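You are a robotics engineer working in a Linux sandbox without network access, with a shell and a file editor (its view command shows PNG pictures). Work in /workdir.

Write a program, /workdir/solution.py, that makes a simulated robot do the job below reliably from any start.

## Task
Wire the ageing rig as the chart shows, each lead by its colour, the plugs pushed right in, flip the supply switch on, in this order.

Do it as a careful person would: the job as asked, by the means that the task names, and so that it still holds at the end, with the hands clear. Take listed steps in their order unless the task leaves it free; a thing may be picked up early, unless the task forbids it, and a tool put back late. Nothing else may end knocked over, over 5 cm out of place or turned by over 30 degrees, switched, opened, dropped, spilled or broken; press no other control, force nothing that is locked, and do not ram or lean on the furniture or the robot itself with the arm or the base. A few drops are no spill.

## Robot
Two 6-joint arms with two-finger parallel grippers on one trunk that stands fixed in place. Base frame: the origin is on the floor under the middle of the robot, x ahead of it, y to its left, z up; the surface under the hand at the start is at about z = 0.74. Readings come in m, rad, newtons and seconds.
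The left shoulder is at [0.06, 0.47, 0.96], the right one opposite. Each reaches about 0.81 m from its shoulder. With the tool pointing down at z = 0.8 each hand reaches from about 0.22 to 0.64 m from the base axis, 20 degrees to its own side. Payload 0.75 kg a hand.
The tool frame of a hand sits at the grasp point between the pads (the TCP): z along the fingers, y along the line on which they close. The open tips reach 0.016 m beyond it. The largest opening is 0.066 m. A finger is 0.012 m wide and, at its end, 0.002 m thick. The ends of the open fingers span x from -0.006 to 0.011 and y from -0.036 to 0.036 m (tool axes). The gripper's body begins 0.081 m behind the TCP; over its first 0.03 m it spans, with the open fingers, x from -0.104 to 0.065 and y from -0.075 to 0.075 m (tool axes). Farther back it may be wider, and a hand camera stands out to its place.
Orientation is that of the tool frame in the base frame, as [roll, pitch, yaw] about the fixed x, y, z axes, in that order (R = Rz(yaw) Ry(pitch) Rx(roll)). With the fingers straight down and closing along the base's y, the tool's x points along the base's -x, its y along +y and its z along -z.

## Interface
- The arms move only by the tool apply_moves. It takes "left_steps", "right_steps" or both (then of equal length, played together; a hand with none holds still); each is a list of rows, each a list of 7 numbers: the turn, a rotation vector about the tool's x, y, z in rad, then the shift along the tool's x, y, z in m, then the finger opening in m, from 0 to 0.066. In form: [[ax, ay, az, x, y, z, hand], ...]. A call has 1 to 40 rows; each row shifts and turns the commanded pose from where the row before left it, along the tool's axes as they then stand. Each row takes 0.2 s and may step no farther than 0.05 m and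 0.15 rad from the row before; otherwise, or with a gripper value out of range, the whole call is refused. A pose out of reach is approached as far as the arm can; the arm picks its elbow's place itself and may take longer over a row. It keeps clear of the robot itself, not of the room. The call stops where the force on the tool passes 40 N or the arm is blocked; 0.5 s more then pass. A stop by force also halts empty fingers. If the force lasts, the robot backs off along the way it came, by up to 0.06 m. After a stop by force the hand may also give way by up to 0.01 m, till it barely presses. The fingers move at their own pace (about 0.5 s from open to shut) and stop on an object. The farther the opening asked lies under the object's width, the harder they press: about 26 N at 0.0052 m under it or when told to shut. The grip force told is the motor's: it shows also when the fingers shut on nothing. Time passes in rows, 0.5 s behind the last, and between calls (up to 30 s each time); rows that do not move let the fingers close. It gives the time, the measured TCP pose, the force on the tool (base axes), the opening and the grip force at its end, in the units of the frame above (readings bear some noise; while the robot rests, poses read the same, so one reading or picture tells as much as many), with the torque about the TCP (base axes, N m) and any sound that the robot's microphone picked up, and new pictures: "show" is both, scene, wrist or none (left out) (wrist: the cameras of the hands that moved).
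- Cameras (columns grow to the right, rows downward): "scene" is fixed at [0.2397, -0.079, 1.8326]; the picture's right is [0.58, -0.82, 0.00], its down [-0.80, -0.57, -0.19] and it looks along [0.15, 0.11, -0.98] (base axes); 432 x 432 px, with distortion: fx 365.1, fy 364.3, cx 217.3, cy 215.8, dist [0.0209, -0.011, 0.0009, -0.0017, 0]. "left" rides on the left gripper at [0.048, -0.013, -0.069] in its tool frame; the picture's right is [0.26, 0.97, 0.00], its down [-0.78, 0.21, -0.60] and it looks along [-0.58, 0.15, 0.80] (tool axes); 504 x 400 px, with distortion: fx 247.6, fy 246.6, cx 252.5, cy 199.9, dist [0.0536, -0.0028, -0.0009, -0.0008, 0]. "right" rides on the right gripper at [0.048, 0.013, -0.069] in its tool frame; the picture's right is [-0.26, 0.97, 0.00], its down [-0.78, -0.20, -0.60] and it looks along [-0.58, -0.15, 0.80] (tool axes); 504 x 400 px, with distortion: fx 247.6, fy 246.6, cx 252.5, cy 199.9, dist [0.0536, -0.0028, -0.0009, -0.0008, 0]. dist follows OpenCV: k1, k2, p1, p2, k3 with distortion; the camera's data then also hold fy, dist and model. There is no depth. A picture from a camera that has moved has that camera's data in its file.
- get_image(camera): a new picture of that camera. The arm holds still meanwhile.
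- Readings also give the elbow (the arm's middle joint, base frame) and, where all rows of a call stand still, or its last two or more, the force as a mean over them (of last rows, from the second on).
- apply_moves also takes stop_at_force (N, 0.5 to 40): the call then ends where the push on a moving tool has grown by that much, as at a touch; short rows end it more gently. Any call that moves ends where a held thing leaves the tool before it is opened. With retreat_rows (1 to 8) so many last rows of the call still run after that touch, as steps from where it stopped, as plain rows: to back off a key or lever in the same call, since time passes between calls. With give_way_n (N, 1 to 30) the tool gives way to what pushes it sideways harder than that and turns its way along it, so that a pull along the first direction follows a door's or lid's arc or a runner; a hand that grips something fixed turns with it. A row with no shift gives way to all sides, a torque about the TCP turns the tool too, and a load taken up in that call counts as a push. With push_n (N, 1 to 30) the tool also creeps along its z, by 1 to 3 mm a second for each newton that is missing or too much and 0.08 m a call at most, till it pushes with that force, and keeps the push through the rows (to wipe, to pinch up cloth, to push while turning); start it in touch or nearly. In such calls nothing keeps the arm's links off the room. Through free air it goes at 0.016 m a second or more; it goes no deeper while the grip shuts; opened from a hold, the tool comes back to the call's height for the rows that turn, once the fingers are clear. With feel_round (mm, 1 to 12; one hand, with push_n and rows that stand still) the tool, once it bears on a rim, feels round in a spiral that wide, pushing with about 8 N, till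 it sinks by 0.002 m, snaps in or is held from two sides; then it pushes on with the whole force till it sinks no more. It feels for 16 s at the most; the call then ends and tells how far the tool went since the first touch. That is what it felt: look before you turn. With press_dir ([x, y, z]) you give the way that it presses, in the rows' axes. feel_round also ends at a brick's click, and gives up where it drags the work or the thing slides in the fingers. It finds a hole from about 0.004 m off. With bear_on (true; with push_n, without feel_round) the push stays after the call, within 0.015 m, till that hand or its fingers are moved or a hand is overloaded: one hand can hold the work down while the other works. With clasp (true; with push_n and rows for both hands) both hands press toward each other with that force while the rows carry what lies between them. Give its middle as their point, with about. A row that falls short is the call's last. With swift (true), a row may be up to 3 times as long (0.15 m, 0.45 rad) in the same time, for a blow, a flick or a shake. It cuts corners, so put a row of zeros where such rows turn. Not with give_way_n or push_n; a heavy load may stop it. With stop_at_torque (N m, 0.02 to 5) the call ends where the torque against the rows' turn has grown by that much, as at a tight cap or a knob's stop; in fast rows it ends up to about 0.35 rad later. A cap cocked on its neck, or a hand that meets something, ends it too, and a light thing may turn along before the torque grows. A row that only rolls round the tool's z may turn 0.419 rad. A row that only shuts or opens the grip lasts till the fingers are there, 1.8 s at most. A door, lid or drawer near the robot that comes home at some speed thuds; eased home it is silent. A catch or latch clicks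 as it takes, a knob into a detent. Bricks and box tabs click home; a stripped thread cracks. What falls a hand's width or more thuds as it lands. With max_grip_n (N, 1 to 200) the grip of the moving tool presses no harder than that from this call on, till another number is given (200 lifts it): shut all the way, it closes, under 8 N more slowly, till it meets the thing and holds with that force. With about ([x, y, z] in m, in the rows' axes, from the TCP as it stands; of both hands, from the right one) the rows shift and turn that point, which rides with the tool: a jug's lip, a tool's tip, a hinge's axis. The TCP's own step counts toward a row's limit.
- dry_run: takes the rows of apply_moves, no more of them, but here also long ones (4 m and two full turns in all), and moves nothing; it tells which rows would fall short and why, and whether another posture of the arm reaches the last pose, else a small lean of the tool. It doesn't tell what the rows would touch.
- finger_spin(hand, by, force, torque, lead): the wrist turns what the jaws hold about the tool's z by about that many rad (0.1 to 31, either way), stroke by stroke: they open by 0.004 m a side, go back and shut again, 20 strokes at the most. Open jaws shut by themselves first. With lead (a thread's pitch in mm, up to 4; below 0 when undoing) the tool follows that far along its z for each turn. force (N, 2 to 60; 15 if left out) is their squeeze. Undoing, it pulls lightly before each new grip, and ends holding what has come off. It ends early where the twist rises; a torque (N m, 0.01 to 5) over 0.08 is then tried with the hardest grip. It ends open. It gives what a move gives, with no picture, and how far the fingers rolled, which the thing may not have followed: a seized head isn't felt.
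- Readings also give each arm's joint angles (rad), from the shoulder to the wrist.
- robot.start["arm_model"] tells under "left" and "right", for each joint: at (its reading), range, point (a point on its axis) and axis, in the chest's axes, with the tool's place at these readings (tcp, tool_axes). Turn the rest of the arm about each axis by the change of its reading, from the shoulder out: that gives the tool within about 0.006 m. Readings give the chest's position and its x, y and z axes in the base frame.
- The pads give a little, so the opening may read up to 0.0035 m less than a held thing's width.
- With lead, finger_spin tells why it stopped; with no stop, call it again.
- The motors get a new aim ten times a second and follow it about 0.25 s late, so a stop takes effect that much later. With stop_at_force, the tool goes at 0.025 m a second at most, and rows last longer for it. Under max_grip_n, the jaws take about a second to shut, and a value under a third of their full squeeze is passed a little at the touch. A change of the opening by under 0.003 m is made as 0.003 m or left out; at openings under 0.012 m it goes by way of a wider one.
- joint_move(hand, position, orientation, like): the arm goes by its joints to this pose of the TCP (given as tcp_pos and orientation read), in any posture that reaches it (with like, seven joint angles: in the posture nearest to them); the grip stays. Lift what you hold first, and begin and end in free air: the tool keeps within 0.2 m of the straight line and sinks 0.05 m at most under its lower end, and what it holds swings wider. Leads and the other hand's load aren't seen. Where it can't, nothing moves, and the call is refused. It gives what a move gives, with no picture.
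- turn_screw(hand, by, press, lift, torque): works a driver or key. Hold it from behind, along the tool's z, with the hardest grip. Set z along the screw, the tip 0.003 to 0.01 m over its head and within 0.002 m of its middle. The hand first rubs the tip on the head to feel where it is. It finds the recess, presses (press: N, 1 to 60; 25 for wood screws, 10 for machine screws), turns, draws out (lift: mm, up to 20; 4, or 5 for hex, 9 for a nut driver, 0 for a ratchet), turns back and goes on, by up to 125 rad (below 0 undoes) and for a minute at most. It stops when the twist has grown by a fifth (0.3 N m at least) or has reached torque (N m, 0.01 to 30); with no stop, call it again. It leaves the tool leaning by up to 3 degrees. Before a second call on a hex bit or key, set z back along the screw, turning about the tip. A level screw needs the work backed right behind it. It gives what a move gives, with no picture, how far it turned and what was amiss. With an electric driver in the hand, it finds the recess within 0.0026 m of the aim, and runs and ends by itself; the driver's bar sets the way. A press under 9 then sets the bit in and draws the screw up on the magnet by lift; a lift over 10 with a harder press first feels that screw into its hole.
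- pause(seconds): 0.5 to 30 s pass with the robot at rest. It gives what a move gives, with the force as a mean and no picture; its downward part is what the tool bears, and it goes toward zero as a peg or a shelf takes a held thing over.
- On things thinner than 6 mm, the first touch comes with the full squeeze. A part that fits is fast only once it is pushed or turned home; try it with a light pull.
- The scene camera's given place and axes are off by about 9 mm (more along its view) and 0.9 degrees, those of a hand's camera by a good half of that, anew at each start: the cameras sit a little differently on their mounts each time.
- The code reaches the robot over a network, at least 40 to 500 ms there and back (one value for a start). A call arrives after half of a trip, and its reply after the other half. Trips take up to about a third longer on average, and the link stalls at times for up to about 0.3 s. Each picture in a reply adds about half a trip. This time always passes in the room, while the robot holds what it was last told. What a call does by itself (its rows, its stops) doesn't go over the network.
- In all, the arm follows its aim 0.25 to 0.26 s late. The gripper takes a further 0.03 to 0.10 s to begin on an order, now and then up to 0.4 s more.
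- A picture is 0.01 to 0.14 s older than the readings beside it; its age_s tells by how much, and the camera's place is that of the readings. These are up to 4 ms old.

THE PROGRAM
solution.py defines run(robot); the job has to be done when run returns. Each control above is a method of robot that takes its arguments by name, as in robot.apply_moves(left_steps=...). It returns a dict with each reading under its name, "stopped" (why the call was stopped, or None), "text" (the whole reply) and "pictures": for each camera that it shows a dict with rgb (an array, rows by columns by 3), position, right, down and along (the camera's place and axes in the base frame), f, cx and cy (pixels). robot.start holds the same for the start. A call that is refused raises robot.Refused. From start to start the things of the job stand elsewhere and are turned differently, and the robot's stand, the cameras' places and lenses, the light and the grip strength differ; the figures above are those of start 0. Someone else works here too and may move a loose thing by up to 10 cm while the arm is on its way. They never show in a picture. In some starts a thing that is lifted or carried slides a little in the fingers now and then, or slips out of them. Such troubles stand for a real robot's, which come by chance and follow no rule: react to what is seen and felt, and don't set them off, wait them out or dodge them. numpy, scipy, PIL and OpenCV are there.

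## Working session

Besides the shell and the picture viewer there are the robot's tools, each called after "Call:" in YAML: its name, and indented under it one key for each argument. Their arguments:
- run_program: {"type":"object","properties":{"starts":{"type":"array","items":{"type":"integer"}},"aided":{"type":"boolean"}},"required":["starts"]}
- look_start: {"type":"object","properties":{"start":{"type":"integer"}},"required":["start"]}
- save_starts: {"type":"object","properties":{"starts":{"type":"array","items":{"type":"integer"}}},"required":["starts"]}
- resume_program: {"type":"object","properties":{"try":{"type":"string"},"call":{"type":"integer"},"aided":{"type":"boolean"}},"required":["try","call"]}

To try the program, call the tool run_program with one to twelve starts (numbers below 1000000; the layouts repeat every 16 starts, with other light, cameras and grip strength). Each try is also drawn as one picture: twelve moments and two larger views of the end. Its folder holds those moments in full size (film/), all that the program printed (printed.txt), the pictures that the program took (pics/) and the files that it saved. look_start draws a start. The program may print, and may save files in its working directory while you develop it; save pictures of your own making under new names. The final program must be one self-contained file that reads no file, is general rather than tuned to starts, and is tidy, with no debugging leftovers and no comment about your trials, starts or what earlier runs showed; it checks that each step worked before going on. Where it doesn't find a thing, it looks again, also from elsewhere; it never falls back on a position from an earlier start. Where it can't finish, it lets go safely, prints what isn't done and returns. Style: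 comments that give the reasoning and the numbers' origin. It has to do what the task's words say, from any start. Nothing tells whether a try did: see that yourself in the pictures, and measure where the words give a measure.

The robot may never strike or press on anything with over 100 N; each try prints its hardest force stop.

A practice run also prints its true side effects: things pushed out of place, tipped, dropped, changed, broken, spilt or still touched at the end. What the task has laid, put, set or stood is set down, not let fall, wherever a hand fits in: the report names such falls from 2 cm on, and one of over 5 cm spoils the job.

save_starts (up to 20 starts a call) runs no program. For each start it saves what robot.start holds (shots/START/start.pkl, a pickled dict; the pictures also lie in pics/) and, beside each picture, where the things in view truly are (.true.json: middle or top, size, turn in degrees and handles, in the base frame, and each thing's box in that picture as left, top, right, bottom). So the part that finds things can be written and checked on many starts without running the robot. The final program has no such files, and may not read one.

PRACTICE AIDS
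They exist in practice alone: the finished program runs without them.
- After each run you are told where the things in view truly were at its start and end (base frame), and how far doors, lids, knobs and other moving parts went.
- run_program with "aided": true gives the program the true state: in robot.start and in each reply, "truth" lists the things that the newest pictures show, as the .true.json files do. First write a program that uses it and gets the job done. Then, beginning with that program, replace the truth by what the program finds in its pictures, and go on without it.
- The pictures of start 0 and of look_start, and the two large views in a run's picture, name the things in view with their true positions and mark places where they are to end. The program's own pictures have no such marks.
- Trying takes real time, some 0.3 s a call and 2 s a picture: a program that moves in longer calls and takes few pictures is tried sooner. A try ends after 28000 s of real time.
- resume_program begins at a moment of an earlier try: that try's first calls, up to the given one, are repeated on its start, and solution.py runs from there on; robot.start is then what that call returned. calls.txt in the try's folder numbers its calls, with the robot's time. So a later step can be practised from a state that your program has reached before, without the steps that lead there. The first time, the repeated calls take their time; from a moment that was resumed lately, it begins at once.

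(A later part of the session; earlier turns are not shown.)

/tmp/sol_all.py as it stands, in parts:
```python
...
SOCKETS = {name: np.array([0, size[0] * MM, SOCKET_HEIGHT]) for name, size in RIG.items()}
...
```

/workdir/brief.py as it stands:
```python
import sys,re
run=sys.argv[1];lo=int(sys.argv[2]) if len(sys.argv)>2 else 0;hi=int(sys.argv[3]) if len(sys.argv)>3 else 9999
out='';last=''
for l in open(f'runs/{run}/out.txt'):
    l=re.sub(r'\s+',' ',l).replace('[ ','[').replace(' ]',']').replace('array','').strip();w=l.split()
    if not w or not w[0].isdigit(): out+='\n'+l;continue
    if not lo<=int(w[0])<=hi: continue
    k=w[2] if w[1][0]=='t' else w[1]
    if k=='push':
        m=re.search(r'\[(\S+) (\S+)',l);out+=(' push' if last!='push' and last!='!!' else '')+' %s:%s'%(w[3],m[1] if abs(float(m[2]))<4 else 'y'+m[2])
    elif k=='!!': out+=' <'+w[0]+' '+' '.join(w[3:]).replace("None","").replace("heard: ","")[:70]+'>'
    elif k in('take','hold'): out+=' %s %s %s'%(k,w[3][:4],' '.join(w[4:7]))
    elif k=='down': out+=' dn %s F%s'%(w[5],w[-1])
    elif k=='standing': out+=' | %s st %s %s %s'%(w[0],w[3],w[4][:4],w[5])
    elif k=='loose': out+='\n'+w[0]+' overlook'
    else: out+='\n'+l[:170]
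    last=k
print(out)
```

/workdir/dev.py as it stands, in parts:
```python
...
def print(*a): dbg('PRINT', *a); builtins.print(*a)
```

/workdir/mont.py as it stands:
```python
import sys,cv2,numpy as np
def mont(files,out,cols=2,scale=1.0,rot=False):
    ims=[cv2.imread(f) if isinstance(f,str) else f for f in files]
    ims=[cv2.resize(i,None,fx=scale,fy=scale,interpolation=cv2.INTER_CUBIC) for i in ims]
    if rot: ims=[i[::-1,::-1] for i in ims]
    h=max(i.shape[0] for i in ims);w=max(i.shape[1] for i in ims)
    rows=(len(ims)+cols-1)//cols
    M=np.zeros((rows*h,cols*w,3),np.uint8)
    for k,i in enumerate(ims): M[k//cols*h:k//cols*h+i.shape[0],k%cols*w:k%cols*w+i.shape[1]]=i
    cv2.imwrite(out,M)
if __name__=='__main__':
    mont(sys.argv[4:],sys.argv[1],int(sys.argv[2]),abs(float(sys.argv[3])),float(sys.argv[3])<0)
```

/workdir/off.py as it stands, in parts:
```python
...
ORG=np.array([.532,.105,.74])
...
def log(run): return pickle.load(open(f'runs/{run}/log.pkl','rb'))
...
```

View /workdir/runs/009_start14/film.png

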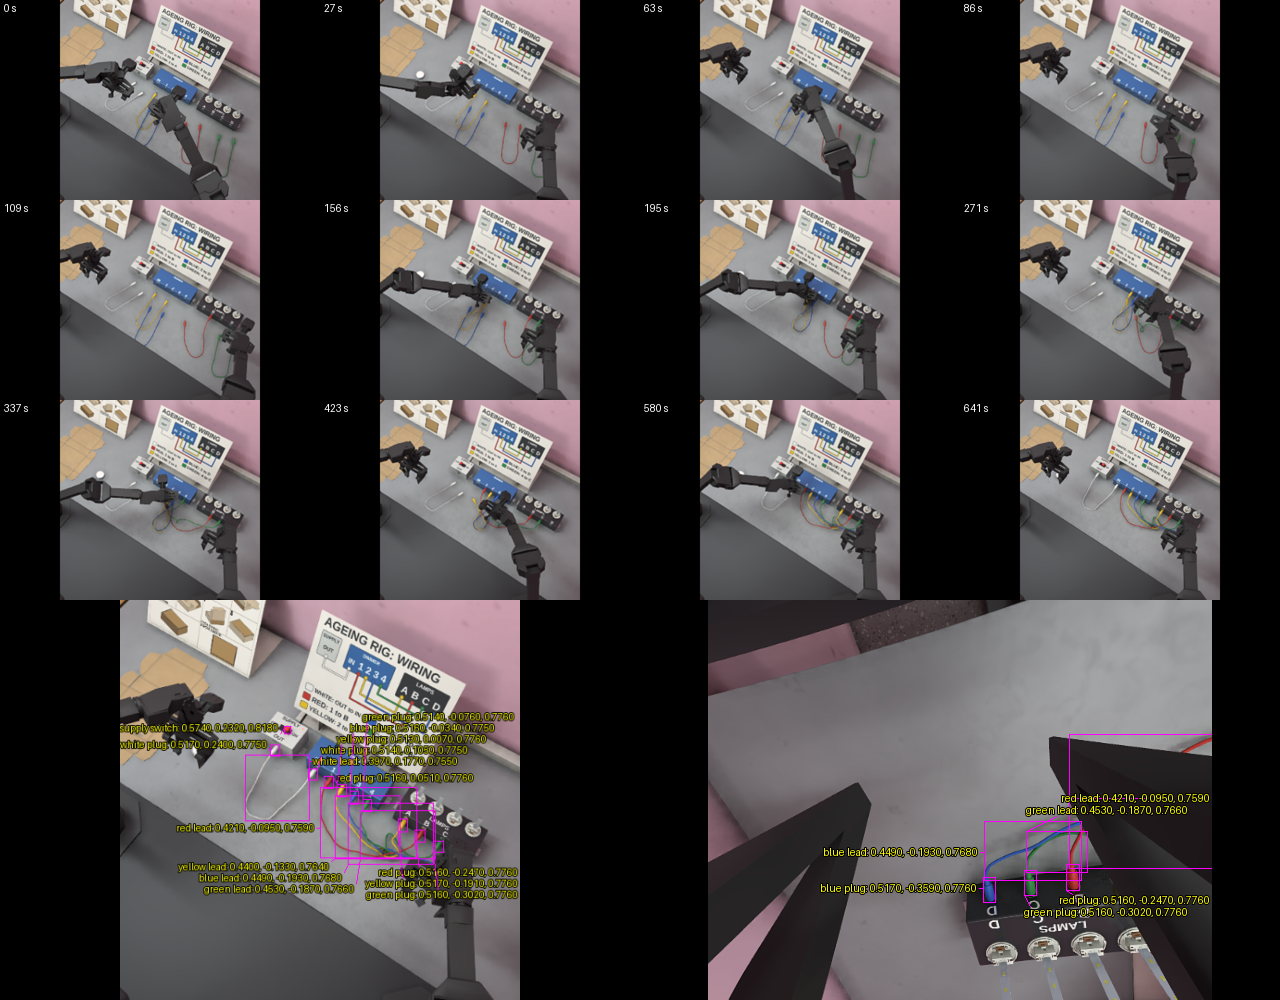

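```bash
cd /workdir; cat > tl.py <<'E'
from off import *
for run in sys.argv[1:]:
    L=log(run);st={};out=[]
    for i,e in enumerate(L):
        for t in e.get('truth',[]) if e['pictures'] else []:
            if t['name'].endswith('plug'):
                c=t['centre']-ORG
                for k,S in SOCKETS.items():
                    if abs(c[1]-S[1])<.006 and abs(c[2]-S[2])<.005 and c[0]>-.024:
                        o=round(-c[0]*1e3-15)
                        if k in st and abs(o-st[k][0])>=2 or k not in st and o>1: out.append(f"{k}:{st.get(k)}->{o}@{i}({e['tag'].split('<')[0]})")
                        st[k]=(o,i)
        if 'heard: pop' in e['text']: out.append(f"POP@{i}({e['tag']})")
        if e.get('stopped'): out.append(f"STOP@{i}({e['tag']}:{e['stopped'].split(':')[1][:25]})")
    print(run,*out)
E
python3 tl.py 009_start{1,2,4,5,7,8,12,14}; python3 brief.py 009_start7 0 440 | cut -c1-260
```

```text
009_start1
009_start2 STOP@330(push<insert: the force on the tool pa) IN:None->6@334(standing_out) IN:(6, 334)->0@348(standing_out)
009_start4 D:None->4@413(standing_out) STOP@459(push<insert: the force on the tool pa) IN:None->5@463(standing_out) IN:(5, 463)->0@478(standing_out)
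009_start5 STOP@212(push<insert: the force on the tool pa) 1:None->4@216(standing_out) 1:(4, 216)->0@230(standing_out)
009_start7 STOP@382(park<use: the force on the tool pa) STOP@396(survey<connect: the force on the tool pa)
009_start8
009_start12 2:(1, 189)->3@200(survey) STOP@370(push<insert: the force on the tool pa) STOP@452(push<press_home: the force on the tool pa) 2:(3, 441)->0@456(standing_out)
009_start14 2:(0, 207)->4@219(survey) IN:None->3@374(standing_out)

16 overlook
31 overlook
34 t90 connect 3 right [-0.059 -0.156 0.007] -24.0538 0.5107 0.024 11 take 0.63 [0.3 0.1 0. dn 0.4 F3.2] hold 0.60 [-0.1 -0.3 1.4 push 1.5:-8.9 5:-7.3 10:-4.8 15:-3.4 <50  ['snap']> 19:0.5 | 54 st 3 0.40 [1.4
58 t137 connect 2 left [-0.057 0.009 0.007] -9.0844 0.4514 0.024 11 take 0.61 [-0.2 0. 0. dn -0.4 F3.5] hold 0.60 [-0.3 0.5 0.8 push 1.5:-9. 5:-6.9 10:-5. <74  ['snap']> 15:-0.4 | 78 st 2 0.57 [1.4
82 t182 connect 4 right [-0.049 -0.367 0.007] -27.438 0.5202 0.024 12 take 0.62 [0. 0.2 0. dn -0.4 F-4.4] hold 0.66 [-0.2 -0.1 0.8 push 1.5:-9.2 5:-7.6 10:-5.7 15:-4. <99  ['snap']> 19:0.7 | 103 st 4 0.62 [2.
106 t225 connect B right [-0.136 -0.314 0.007] 18.9851 0.5481 0.024 12 take 0.65 [-0. 0.3 0. dn 0.3 F3.4] hold 0.66 [-0.2 -0.1 1. push 1.5:-8.8 5:-6.5 10:-4.7 15:-1.4 <122  ['snap']> 19:0.6 | 126 st B 0.53 [1.3
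129 t266 connect C right [-0.061 -0.448 0.007] -75.8179 0.5208 0.0134 14
129 t266 aside (0.0007, 0.006) 0.024 [-0.008 0.032 0. 0. 0. 0.026] [-0.07 -0.41 0.007] -40.0 take 0.61 [-0.1 -0.5 0. dn 1.1 F7.4]
143 t294 connect C right [-0.068 -0.413 0.007] -43.435 0.5078 0.024 12 take 0.64 [0.3 -0.6 0. dn 0.2 F2.9] hold 0.64 [0.1 -0.2 1.5 push 1.5:-8. 5:-5.9 10:-3.3 15:-2.6 <160  ['snap']> 19:1.3 | 164 st C 0.52 [1.8
167 t339 connect A right [-0.071 -0.077 0.007] 18.479 0.4061 0.0162 11
167 t339 aside (0.0095, 0.0135) 0.0219 [0. 0. 0. 0. 0. 0.] [-0.07 -0.05 0.007] 20.0 take 0.52 [-0.3 -0.1 0. dn 0.1 F5.7]
181 t365 connect A right [-0.068 -0.052 0.007] 28.0703 0.459 0.024 14 take 0.62 [-0.3 -0.2 0. dn -0.2 F-4.4] hold 0.64 [-0. -0. 0.6 push 1.5:-9.1 5:-7.7 10:-5.1 15:-3.9 <198  ['snap']> 19:0.5 | 202 st A 0.49 [1.1
205 t410 connect 1 right [-0.153 -0.231 0.007] 32.9439 0.4442 0.0021 14
205 t410 aside (0.0007, 0.006) 0.0182 [-0.028 -0.019 0. 0. 0. 0.033] [-0.175 -0.185 0.007] 40.0 take 0.59 [-0.8 -0.3 0. dn 2.1 F5.1]
219 t437 connect 1 right [-0.171 -0.186 0.007] 52.0586 0.472 0.0135 14
219 t437 aside (0.0007, 0.006) 0.0163 [-0.021 -0.027 0. 0. 0. 0.039] [-0.205 -0.14 0.007] 60.0 take 0.53 [-0.2 0.6 0. dn 1.4 F14.4]
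233 t465 connect 1 right [-0.217 -0.14 0.007] 84.0703 0.5382 0.024 14 take 0.65 [-1. 0.8 0. dn 0.5 F8.7] hold 0.66 [0.2 -0.5 0.9 push 1.5:-9.2 5:-8.1 10:-7. 15:-4.8 <250  ['snap']> 19:0.4 | 254 st 1 0.60 [1.1
257 t510 connect D right [-0.072 -0.164 0.007] -7.3807 0.3975 -0.0013 10
257 t510 aside (0.0007, 0.006) 0.013 [-0.033 0.004 0. 0. 0. -0.03] [-0.085 -0.125 0.007] 60.0 take 0.48 [1.4 -0.1 0. dn 1. F5.]
271 t538 connect D right [-0.079 -0.148 0.007] -151.4979 0.3096 -0.0037 5
271 t538 aside (0.0007, 0.006) 0.013 [0.028 0.01 0. 0. 0. -0.461] [-0.115 -0.26 0.007] -60.0 take 0.19 [3.2 0.3 0. dn 85.2 F3.2]
277 PRINT blue lead to D: the fingers shut to 0.0 mm
282 t564 connect D right [-0.081 -0.149 0.007] -150.3728 0.2789 -0.0043 6
282 t564 aside (0.0007, 0.006) 0.024 [0.04 0.01 0. 0. 0. -0.533] [-0.13 -0.14 0.007] -60.0 take 0.12 [0.3 0.3 0. dn 89.2 F0.7]
288 PRINT blue lead to D: the fingers shut to 0.0 mm
293 t590 connect D right [-0.066 -0.143 0.007] 14.2821 0.3592 -0.0049 9
293 t590 aside (0.0007, 0.006) 0.015 [-0.033 -0.009 0. 0. 0. -0.] [-0.085 -0.125 0.007] 60.0 take 0.55 [-0.3 0.394 0. dn 0.8 F5.2]
307 t618 connect D right [-0.069 -0.138 0.007] 21.663 0.4395 -0.0017 14
307 t618 aside (0.0007, 0.006) 0.0143 [-0.032 -0.012 0. 0. 0. -0.019] [-0.085 -0.11 0.007] 60.0 take 0.58 [0.3 0.3 0. dn 1.7 F3.1]
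321 t645 connect D right [-0.074 -0.112 0.007] 37.2924 0.5273 0.0112 14
321 t645 aside (0.0095, 0.0135) 0.0189 [0. 0. 0. 0. 0. 0.] [-0.07 -0.095 0.007] 40.0 take 0.65 [-0.4 0.2 0. dn -0.4 F4.6]
335 t671 connect D right [-0.07 -0.093 0.007] 42.4425 0.5237 0.024 14 take 0.65 [-0.414 0.077 0. dn -0.6 F-4.3] hold 0.61 [-0.1 0.1 1.1 push 1.5:-9.2 5:-7.3 10:-4.4 15:-3.1 <352  ['snap']> 19:0.9 | 356 st D 0.52 [1.4
363 t727 connect IN left [-0.033 -0.032 0.007] 75.9321 0.7051 0.0132 0
363 PRINT white lead to IN: no grip on the plug or its cable is within reach
366 t735 connect OUT left [-0.033 -0.032 0.007] 76.2253 0.6899 0.0116 0
366 PRINT white lead to OUT: no grip on the plug or its cable is within reach
370 t746 connect IN right [-0.079 -0.12 0.007] 106.7046 0.5047 -0.0046 2
370 t746 aside (0.0007, 0.006) 0.013 [0.007 -0.034 0. 0. 0. -0.184] [-0.085 -0.065 0.007] 60.0 take 0.33 [0.8 -3.5 0. dn 0.9 F4.] <382 stopped in row 3 (right hand): the force on the tool passed its limit >
385 t775 connect IN left [-0.096 -0.08 0.007] 75.5468 0.6187 -0.0045 14
385 t775 aside (0.0007, 0.006) 0.013 [-0.003 -0.029 0. 0. 0. 0.53] [-0.145 -0.095 0.007] 60.0 take 0.71 [-0.8 -0.1 0. dn 108.2 F-4.]
391 PRINT white lead to IN: the fingers shut to 0.0 mm <396 stopped in row 7 (right hand): the force on the tool passed its limit >
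397 t797 connect OUT left [-0.027 -0.011 0.007] 57.0965 0.6952 0.0132 0
397 t797 aside (0.0095, 0.0135) 0.017 [0. 0. 0. 0. 0. 0.] [-0.07 -0.005 0.007] 60.0 take 0.76 [-0.4 0.9 0. dn 38.9 F3.5]
403 PRINT white lead to OUT: the fingers shut to 0.0 mm
408 t816 connect IN left [-0.097 -0.08 0.007] 75.1609 0.7272 -0.0048 2
408 t816 aside (0.0007, 0.006) 0.013 [-0.004 -0.031 0. 0. 0. 0.408] [-0.115 -0.08 0.007] 60.0 take 0.66 [0.2 0.6 0. dn 94.6 F-1.4]
414 PRINT white lead to IN: the fingers shut to 0.0 mm
419 t834 connect OUT left [-0.027 -0.01 0.007] 56.8544 0.7282 0.0133 8
419 t834 aside (0.0007, 0.006) 0.013 [-0.025 -0.038 0. 0. 0. 0.003] [-0.07 0.01 0.007] 60.0 take 0.72 [0. 0.2 0. dn 90.9 F-1.7]
425 PRINT white lead to OUT: the fingers shut to 0.0 mm
430 t849 connect IN left [-0.096 -0.078 0.007] 74.6795 0.6468 -0.0043 0
430 t849 aside (0.0095, 0.0135) 0.017 [0. 0. 0. 0. 0. 0.] [-0.1 -0.08 0.007] 40.0 take 0.65 [0.1 -0.3 0. dn 89.7 F-2.7]
436 PRINT white lead to IN: the fingers shut to 0.0 mm
```

```bash
cd /workdir && wc -l src/*.py && cat src/10_head.py src/20_arm.py
```

```text
  120 src/10_head.py
  230 src/20_arm.py
  153 src/30_rig.py
   50 src/40_see.py
  192 src/50_leads.py
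  121 src/60_plan.py
  428 src/70_job.py
 1294 total
"""Wire the ageing rig as its chart shows, then switch its supply on.

The motors' readings are millimetres and degrees off, while a socket takes a pin only within
about 2 mm. So each arm first finds the rig's labelled sockets and calibrates itself on them.
All later work is done in the rig's frame: the origin lies on the table under socket IN,
x points into the sockets, y to the left and z up. Lengths are in m, angles in rad unless
they are called degrees.
"""
import itertools
from collections import Counter

import cv2
import numpy as np
from numpy.linalg import inv, norm
from scipy.spatial.transform import Rotation

MM = 1e-3
X, Y, Z = np.eye(3)

# From the robot's description.
TABLE_HEIGHT = 0.74
WIDE_OPEN = 0.066
TURNING_JOINTS = [0, 1, 3, 4, 5, 6]  # the third of the seven readings is always zero

# Measured on the arm, from the shoulder out: how far friction makes each joint trail its
# aim when it turns forth or back, and its stiffness in N m / rad.
LAG_FORTH = np.array([1.5, 7, 9, 2, 3, 3]) * 1e-3
LAG_BACK = np.array([-2.5, -22, -6, -2, -3, -3]) * 1e-3
STIFFNESS = np.array([73, 250, 300, 57, 105, 20])
# The corners of a shut finger in the tool frame, measured in the hand camera's pictures.
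# The heel is the lowest point of a hand that tilts.
FINGER = MM * np.array([[8, 0, 16], [-2, 0, 16], [8, 2, 16], [-2, 2, 16],
                        [31, 0, -52], [-16, 0, -52], [31, 27, -52], [-16, 27, -52]])
FINGER_HEEL = FINGER[0]

# The rig's own dimensions, measured in pictures: each socket's place along the front, and
# the width and height of the label that stands 22 mm above it (mm).
RIG = {"OUT": (135, 34, 11.5), "IN": (0, 18.5, 15),
       "1": (-54, 10, 15), "2": (-96, 10.5, 15), "3": (-138, 11, 15), "4": (-180, 11.5, 15),
       "A": (-296, 14.5, 15), "B": (-352, 13.5, 15), "C": (-408, 14.5, 15), "D": (-464, 13.5, 15)}
SOCKET_HEIGHT = 36 * MM
SOCKETS = {name: np.array([0, size[0] * MM, SOCKET_HEIGHT]) for name, size in RIG.items()}


class Stuck(Exception):
    """A step that the job depends on cannot be done."""


# ---------------------------------------------------------------- geometry

def frame(at, axes=np.eye(3)):
    """The 4 x 4 pose with this origin and these axes (also for stacks of them)."""
    pose = np.zeros(np.shape(at)[:-1] + (4, 4))
    pose[..., :3, :3], pose[..., :3, 3], pose[..., 3, 3] = axes, at, 1
    return pose


def twist(step):
    """The pose given by a shift and a rotation vector."""
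    step = np.asarray(step, float)
    axes = Rotation.from_rotvec(step[..., 3:].reshape(-1, 3)).as_matrix()
    return frame(step[..., :3], axes.reshape(step.shape[:-1] + (3, 3)))


def gap(a, b):
    """Shift and rotation vector that take pose a to pose b, in the outer axes."""
    return np.r_[b[:3, 3] - a[:3, 3], Rotation.from_matrix(b[:3, :3] @ a[:3, :3].T).as_rotvec()]


def shifted(pose, shift, turn=(0, 0, 0)):
    return frame(pose[:3, 3] + shift, Rotation.from_rotvec(turn).as_matrix() @ pose[:3, :3])


def carry(pose, points):
    return points @ pose[:3, :3].T + pose[:3, 3]


def heading(degrees):
    return np.array([np.cos(np.radians(degrees)), np.sin(np.radians(degrees)), 0])


def posture(at, yaw=0, tilt=0, roll=0):
    """A hand's pose, in degrees from fingers-down: tilt points the fingers forward."""
    turn = Rotation.from_euler("ZXY", [yaw, roll, -tilt], degrees=True).as_matrix()
    return frame(at, turn @ np.diag([-1.0, 1, -1]))


def between(a, b, step, turn=0.12):
    """Evenly spaced poses after a, up to b."""
    way = gap(a, b)
    count = int(max(norm(way[:3]) / step, norm(way[3:]) / turn)) + 1
    return [shifted(a, way[:3] * k / count, way[3:] * k / count) for k in range(1, count + 1)]


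def grid(corner, across, down, columns, rows):
    """The points of a flat raster in space, to rectify a picture on."""
    return corner + np.arange(columns)[:, None] * across + np.arange(rows)[:, None, None] * down


def block(*ranges):
    """The corners of a block, from its ranges in mm along x, y and z."""
    return MM * np.array(list(itertools.product(*ranges)))


def grown(mask, margin):
    return cv2.dilate(mask.astype(np.uint8), np.ones((2 * margin + 1,) * 2, np.uint8)) > 0


def robust_fit(misfit, x, rounds):
    """Gauss-Newton that discounts outliers. Both x and the misfits count in standard
    deviations, so a unit prior pulls x to zero. misfit takes a stack of candidates."""
    probes = np.vstack([np.zeros(len(x)), 1e-4 * np.eye(len(x))])
    for _ in range(rounds):
        values = misfit(x + probes)
        error, slope = values[0], (values[1:] - values[0]) / 1e-4
        weighted = slope / (1 + (error / max(2.5, 3 * np.median(abs(error)))) ** 2)
        x = x - np.linalg.solve(weighted @ slope.T + np.eye(len(x)), weighted @ error + x)
    return x


# ---------------------------------------------------------------- arms and cameras

class Arm:
    """One arm: its calibrated kinematics, its camera and its moves in the rig's frame."""

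    # Standard deviations of the calibration's unknowns, from the errors that the robot's
    # description names: joint zeros, the rig's pose, the hand's and the camera's seat.
    SPREAD = np.array([0.02, 0.02, 0.02, 0.05, 0.05, 0.06,
                       0.05, 0.05, 0.004, 0.005, 0.005, 0.1,
                       0.001, 0.001, 0.001, 0.005, 0.005, 0.005,
                       0.005, 0.005, 0.007, 0.01, 0.01, 0.01])

    def __init__(self, robot, side):
        self.robot, self.side = robot, side
        self.sign = 1 if side == "left" else -1
        start = robot.start
        model = start["arm_model"][side]
        chest = frame(start["chest position"], np.transpose(start["chest axes"]))
        self.zero, self.limits, points, axes = (
            np.array(model[key], float)[TURNING_JOINTS] for key in ("at", "range", "point", "axis"))
        self.points = carry(chest, points)
        self.axes = axes @ chest[:3, :3].T / norm(axes, axis=1)[:, None]
        self.screws = np.zeros((6, 4, 4))
        self.screws[:, :3, :3] = np.cross(np.eye(3), self.axes[:, None])
        self.screws[:, :3, 3] = np.cross(self.points, self.axes)
        self.home = chest @ frame(model["tcp"], self.square(model["tool_axes"]))

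        self.grip = WIDE_OPEN
        self.lag = np.zeros(6)  # how far the motors' aim is believed to lead the joints
        self.popped = False     # whether a plug was heard to come out
        self.read(start)

        picture = start["pictures"][side]
        camera = frame(picture["position"], self.square([picture[k] for k in ("right", "down", "along")]))
        self.nominal_mount = inv(self.chain(self.q)) @ camera
        self.focal = np.array([picture["f"], picture.get("fy", picture["f"])])
        self.centre = np.array([picture["cx"], picture["cy"]])
        self.distortion = np.array(picture.get("dist", np.zeros(5)), float)

        self.origin = TABLE_HEIGHT * Z  # the rig's origin in the base frame, once it is found
        self.sightings = []             # (joint angles, socket, direction in the camera)
        self.fingertips = []            # (point on the hand, direction in the camera)
        self.adopt(np.zeros(len(self.SPREAD)))

    @staticmethod
    def square(axes):
        return Rotation.from_matrix(np.transpose(axes)).as_matrix()

    # ----- kinematics

    def links(self, q):
        """How each link is displaced at these joint angles (also for stacks of them)."""
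        angle = (q - self.zero)[..., None, None]
        turns = np.eye(4) + np.sin(angle) * self.screws + (1 - np.cos(angle)) * (self.screws @ self.screws)
        return list(itertools.accumulate(np.moveaxis(turns, -3, 0), np.matmul))

    def chain(self, q):
        """The tool's pose as the robot reckons it."""
        return self.links(q)[-1] @ self.home

    def jacobian(self, q):
        links = np.array(self.links(q))
        axes = np.einsum("jab,jb->ja", links[:, :3, :3], self.axes)
        points = np.einsum("jab,jb->ja", links[:, :3, :3], self.points) + links[:, :3, 3]
        return np.c_[np.cross(axes, (links[-1] @ self.home)[:3, 3] - points), axes].T

    def invert_chain(self, pose, q):
        """Damped Newton steps from q to the joint angles of a pose; None if there are none."""
        for _ in range(40):
            miss = gap(self.chain(q), pose)
            if norm(miss) < 5e-5:
                return q
            slope = self.jacobian(q)
            step = np.linalg.solve(slope.T @ slope + 1e-6 * np.eye(6), slope.T @ miss)
            q = q + step / max(1, abs(step).max() / 0.3)
        return None

    def hand(self, q=None):
        """The tool's true pose in the rig's frame."""
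        return self.base @ self.chain((self.q if q is None else q) + self.offsets) @ self.seat

    def joints_for(self, pose, near):
        q = self.invert_chain(inv(self.base) @ pose @ inv(self.seat), near + self.offsets)
        return None if q is None else q - self.offsets

    def ease(self, pose):
        """How far (rad) a pose keeps from a stretched elbow, a straight wrist and the joints'
        ends; below zero the arm no longer follows its orders closely."""
        ahead = (inv(self.base) @ pose)[:3, 3] - self.points[0]
        swing = np.arctan2(ahead[1], ahead[0]) * self.axes[0, 2]
        q = self.joints_for(pose, np.array([swing, 0.5, 1.5, 0, 1.2, swing]))
        if q is None:
            return -1.0
        return min(q[2] - 0.6, q[4] - 0.22, *(q - self.limits[:, 0] - 0.1), *(self.limits[:, 1] - q - 0.1))

    # ----- calibration

    def unpack(self, x):
        x = x * self.SPREAD
        return (x[..., :6], twist(x[..., 6:12]) @ frame(-self.origin), twist(x[..., 12:18]),
                self.nominal_mount @ twist(x[..., 18:]))

    def adopt(self, x):
        self.unknowns = x
        self.offsets, self.base, self.seat, self.mount = self.unpack(x)

    def misfit(self, x):
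        """By how much (in units of 0.4 mm) each seen socket and fingertip misses its ray."""
        offsets, base, seat, mount = self.unpack(x[:, None])
        q, points, rays = map(np.array, zip(*self.sightings))
        groups = [(base @ self.chain(q + offsets) @ seat @ mount, points, rays)]
        if self.fingertips:
            groups.append((mount, *map(np.array, zip(*self.fingertips))))
        misses = []
        for eye, points, rays in groups:
            seen = ((points - eye[..., :3, 3])[..., None, :] @ eye[..., :3, :3])[..., 0, :]
            misses.append((seen - rays * seen[..., 2:])[..., :2].reshape(len(x), -1))
        return np.hstack(misses) / (0.4 * MM)

    def refit(self, rounds=3):
        self.adopt(robust_fit(self.misfit, self.unknowns, rounds))

    # ----- moving

    def read(self, reply):
        self.reply = reply
        self.popped |= self.heard("pop")
        self.opening = reply[self.side + "_gripper_width"]
        self.force = np.array(reply[self.side + "_ft_force"])
        axes = Rotation.from_euler("xyz", reply[self.side + "_orientation"]).as_matrix()
        angles = np.array(reply[self.side + "_joint angles"])[TURNING_JOINTS]
        # The tool's pose is given with more digits than the joint angles.
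        finer = self.invert_chain(frame(reply[self.side + "_tcp_pos"], axes), angles)
        self.q = angles if finer is None else finer

    def send(self, aims, grip=None, rest=0, **options):
        """Aim the motors at these joint angles in turn, then stand still for some rows."""
        self.grip = self.grip if grip is None else float(grip)
        poses = [self.chain(self.q + self.lag)]
        for aim in aims:
            poses += between(poses[-1], self.chain(aim), 0.049, 0.149)  # a row's limits
        steps = [gap(np.eye(4), inv(a) @ b) for a, b in zip(poses, poses[1:])] + [np.zeros(6)] * rest
        rows = [[*step[3:].tolist(), *step[:3].tolist(), self.grip] for step in steps]
        for first in range(0, len(rows), 40):
            self.read(self.robot.apply_moves(**{self.side + "_steps": rows[first:first + 40]}, **options))
            if self.reply["stopped"]:
                self.lag = np.zeros(6)  # a stop sets the aim to where the arm is
                return False
        if aims:
            self.lag = aims[-1] - self.q
        return True

    def move(self, *goals, step=0.04, **options):
        """Go through free air by these poses, aiming each joint ahead by what friction will
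        take. Tells whether the move ran to its end."""
        q, lag, aims = self.q, self.lag, []
        for a, b in zip((self.hand(),) + goals, goals):
            for pose in between(a, b, step):
                then = self.joints_for(pose, q)
                if then is not None:
                    # A joint that turns back by 3 mrad has to cross all its friction.
                    lag = np.clip(lag + 10 * (then - q), LAG_BACK, LAG_FORTH)
                    q = then
                    aims.append(q + lag)
        done = self.send(aims, **options)
        if done:
            # Reckoning from the reading, not from the order, makes the next move correct this one.
            self.lag = lag
        return done

    def look(self, *goals, rest=2, **options):
        """Move and take a picture. It is up to 0.14 s old, so the arm has to rest first."""
        if not self.move(*goals, rest=rest, show="wrist", **options):
            self.send([], rest=rest, show="wrist")
        return View(self, self.reply["pictures"][self.side]["rgb"])

    def heard(self, sound):
        return any(line.startswith("heard") and sound in line for line in self.reply["text"].splitlines())


class View:
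    """A hand camera's picture with the joint angles that it was taken at."""

    def __init__(self, arm, rgb):
        self.arm, self.q, self.opening = arm, arm.q, arm.opening
        self.rgb = np.asarray(rgb, np.float32)

    @property
    def hand(self):
        return self.arm.hand(self.q)

    @property
    def eye(self):
        return self.hand @ self.arm.mount

    def project(self, points):
        seen = carry(inv(self.eye), points)
        depth = np.maximum(seen[..., 2], 0.1 * norm(seen, axis=-1))  # keeps what is behind out
        x, y = seen[..., 0] / depth, seen[..., 1] / depth
        k1, k2, p1, p2, k3 = self.arm.distortion
        r = np.minimum(x * x + y * y, 2)  # the lens model ends at the picture's corners
        radial = 1 + r * (k1 + r * (k2 + r * k3))
        bent = np.stack([x * radial + 2 * p1 * x * y + p2 * (r + 2 * x * x),
                         y * radial + 2 * p2 * x * y + p1 * (r + 2 * y * y)], -1)
        return bent * self.arm.focal + self.arm.centre

    def direction(self, point):
        """The direction to a point, in the camera's axes and at unit depth."""
        seen = carry(inv(self.eye), point)
        return seen / seen[2]

    def sample(self, points, image=None):
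        pixels = self.project(points).astype(np.float32)
        return cv2.remap(self.rgb if image is None else image, pixels, None, cv2.INTER_LINEAR)

    def pixel_size(self, point):
        return norm(point - self.eye[:3, 3]) / self.arm.focal[0]

    def covered(self, corners, margin=3):
        """The pixels that a convex solid covers, with a margin in pixels."""
        mask = np.zeros(self.rgb.shape[:2], np.uint8)
        cv2.fillConvexPoly(mask, cv2.convexHull(self.project(corners).round().astype(np.int32)), 1)
        return grown(mask, margin)

    def finger(self, sign, share=1.0):
        """The corners of a finger, or of this share of its length."""
        corners = np.r_[FINGER[:4], FINGER[:4] + share * (FINGER[4:] - FINGER[:4])]
        return carry(self.hand, (corners + self.opening / 2 * Y) * [1, sign, 1])
```

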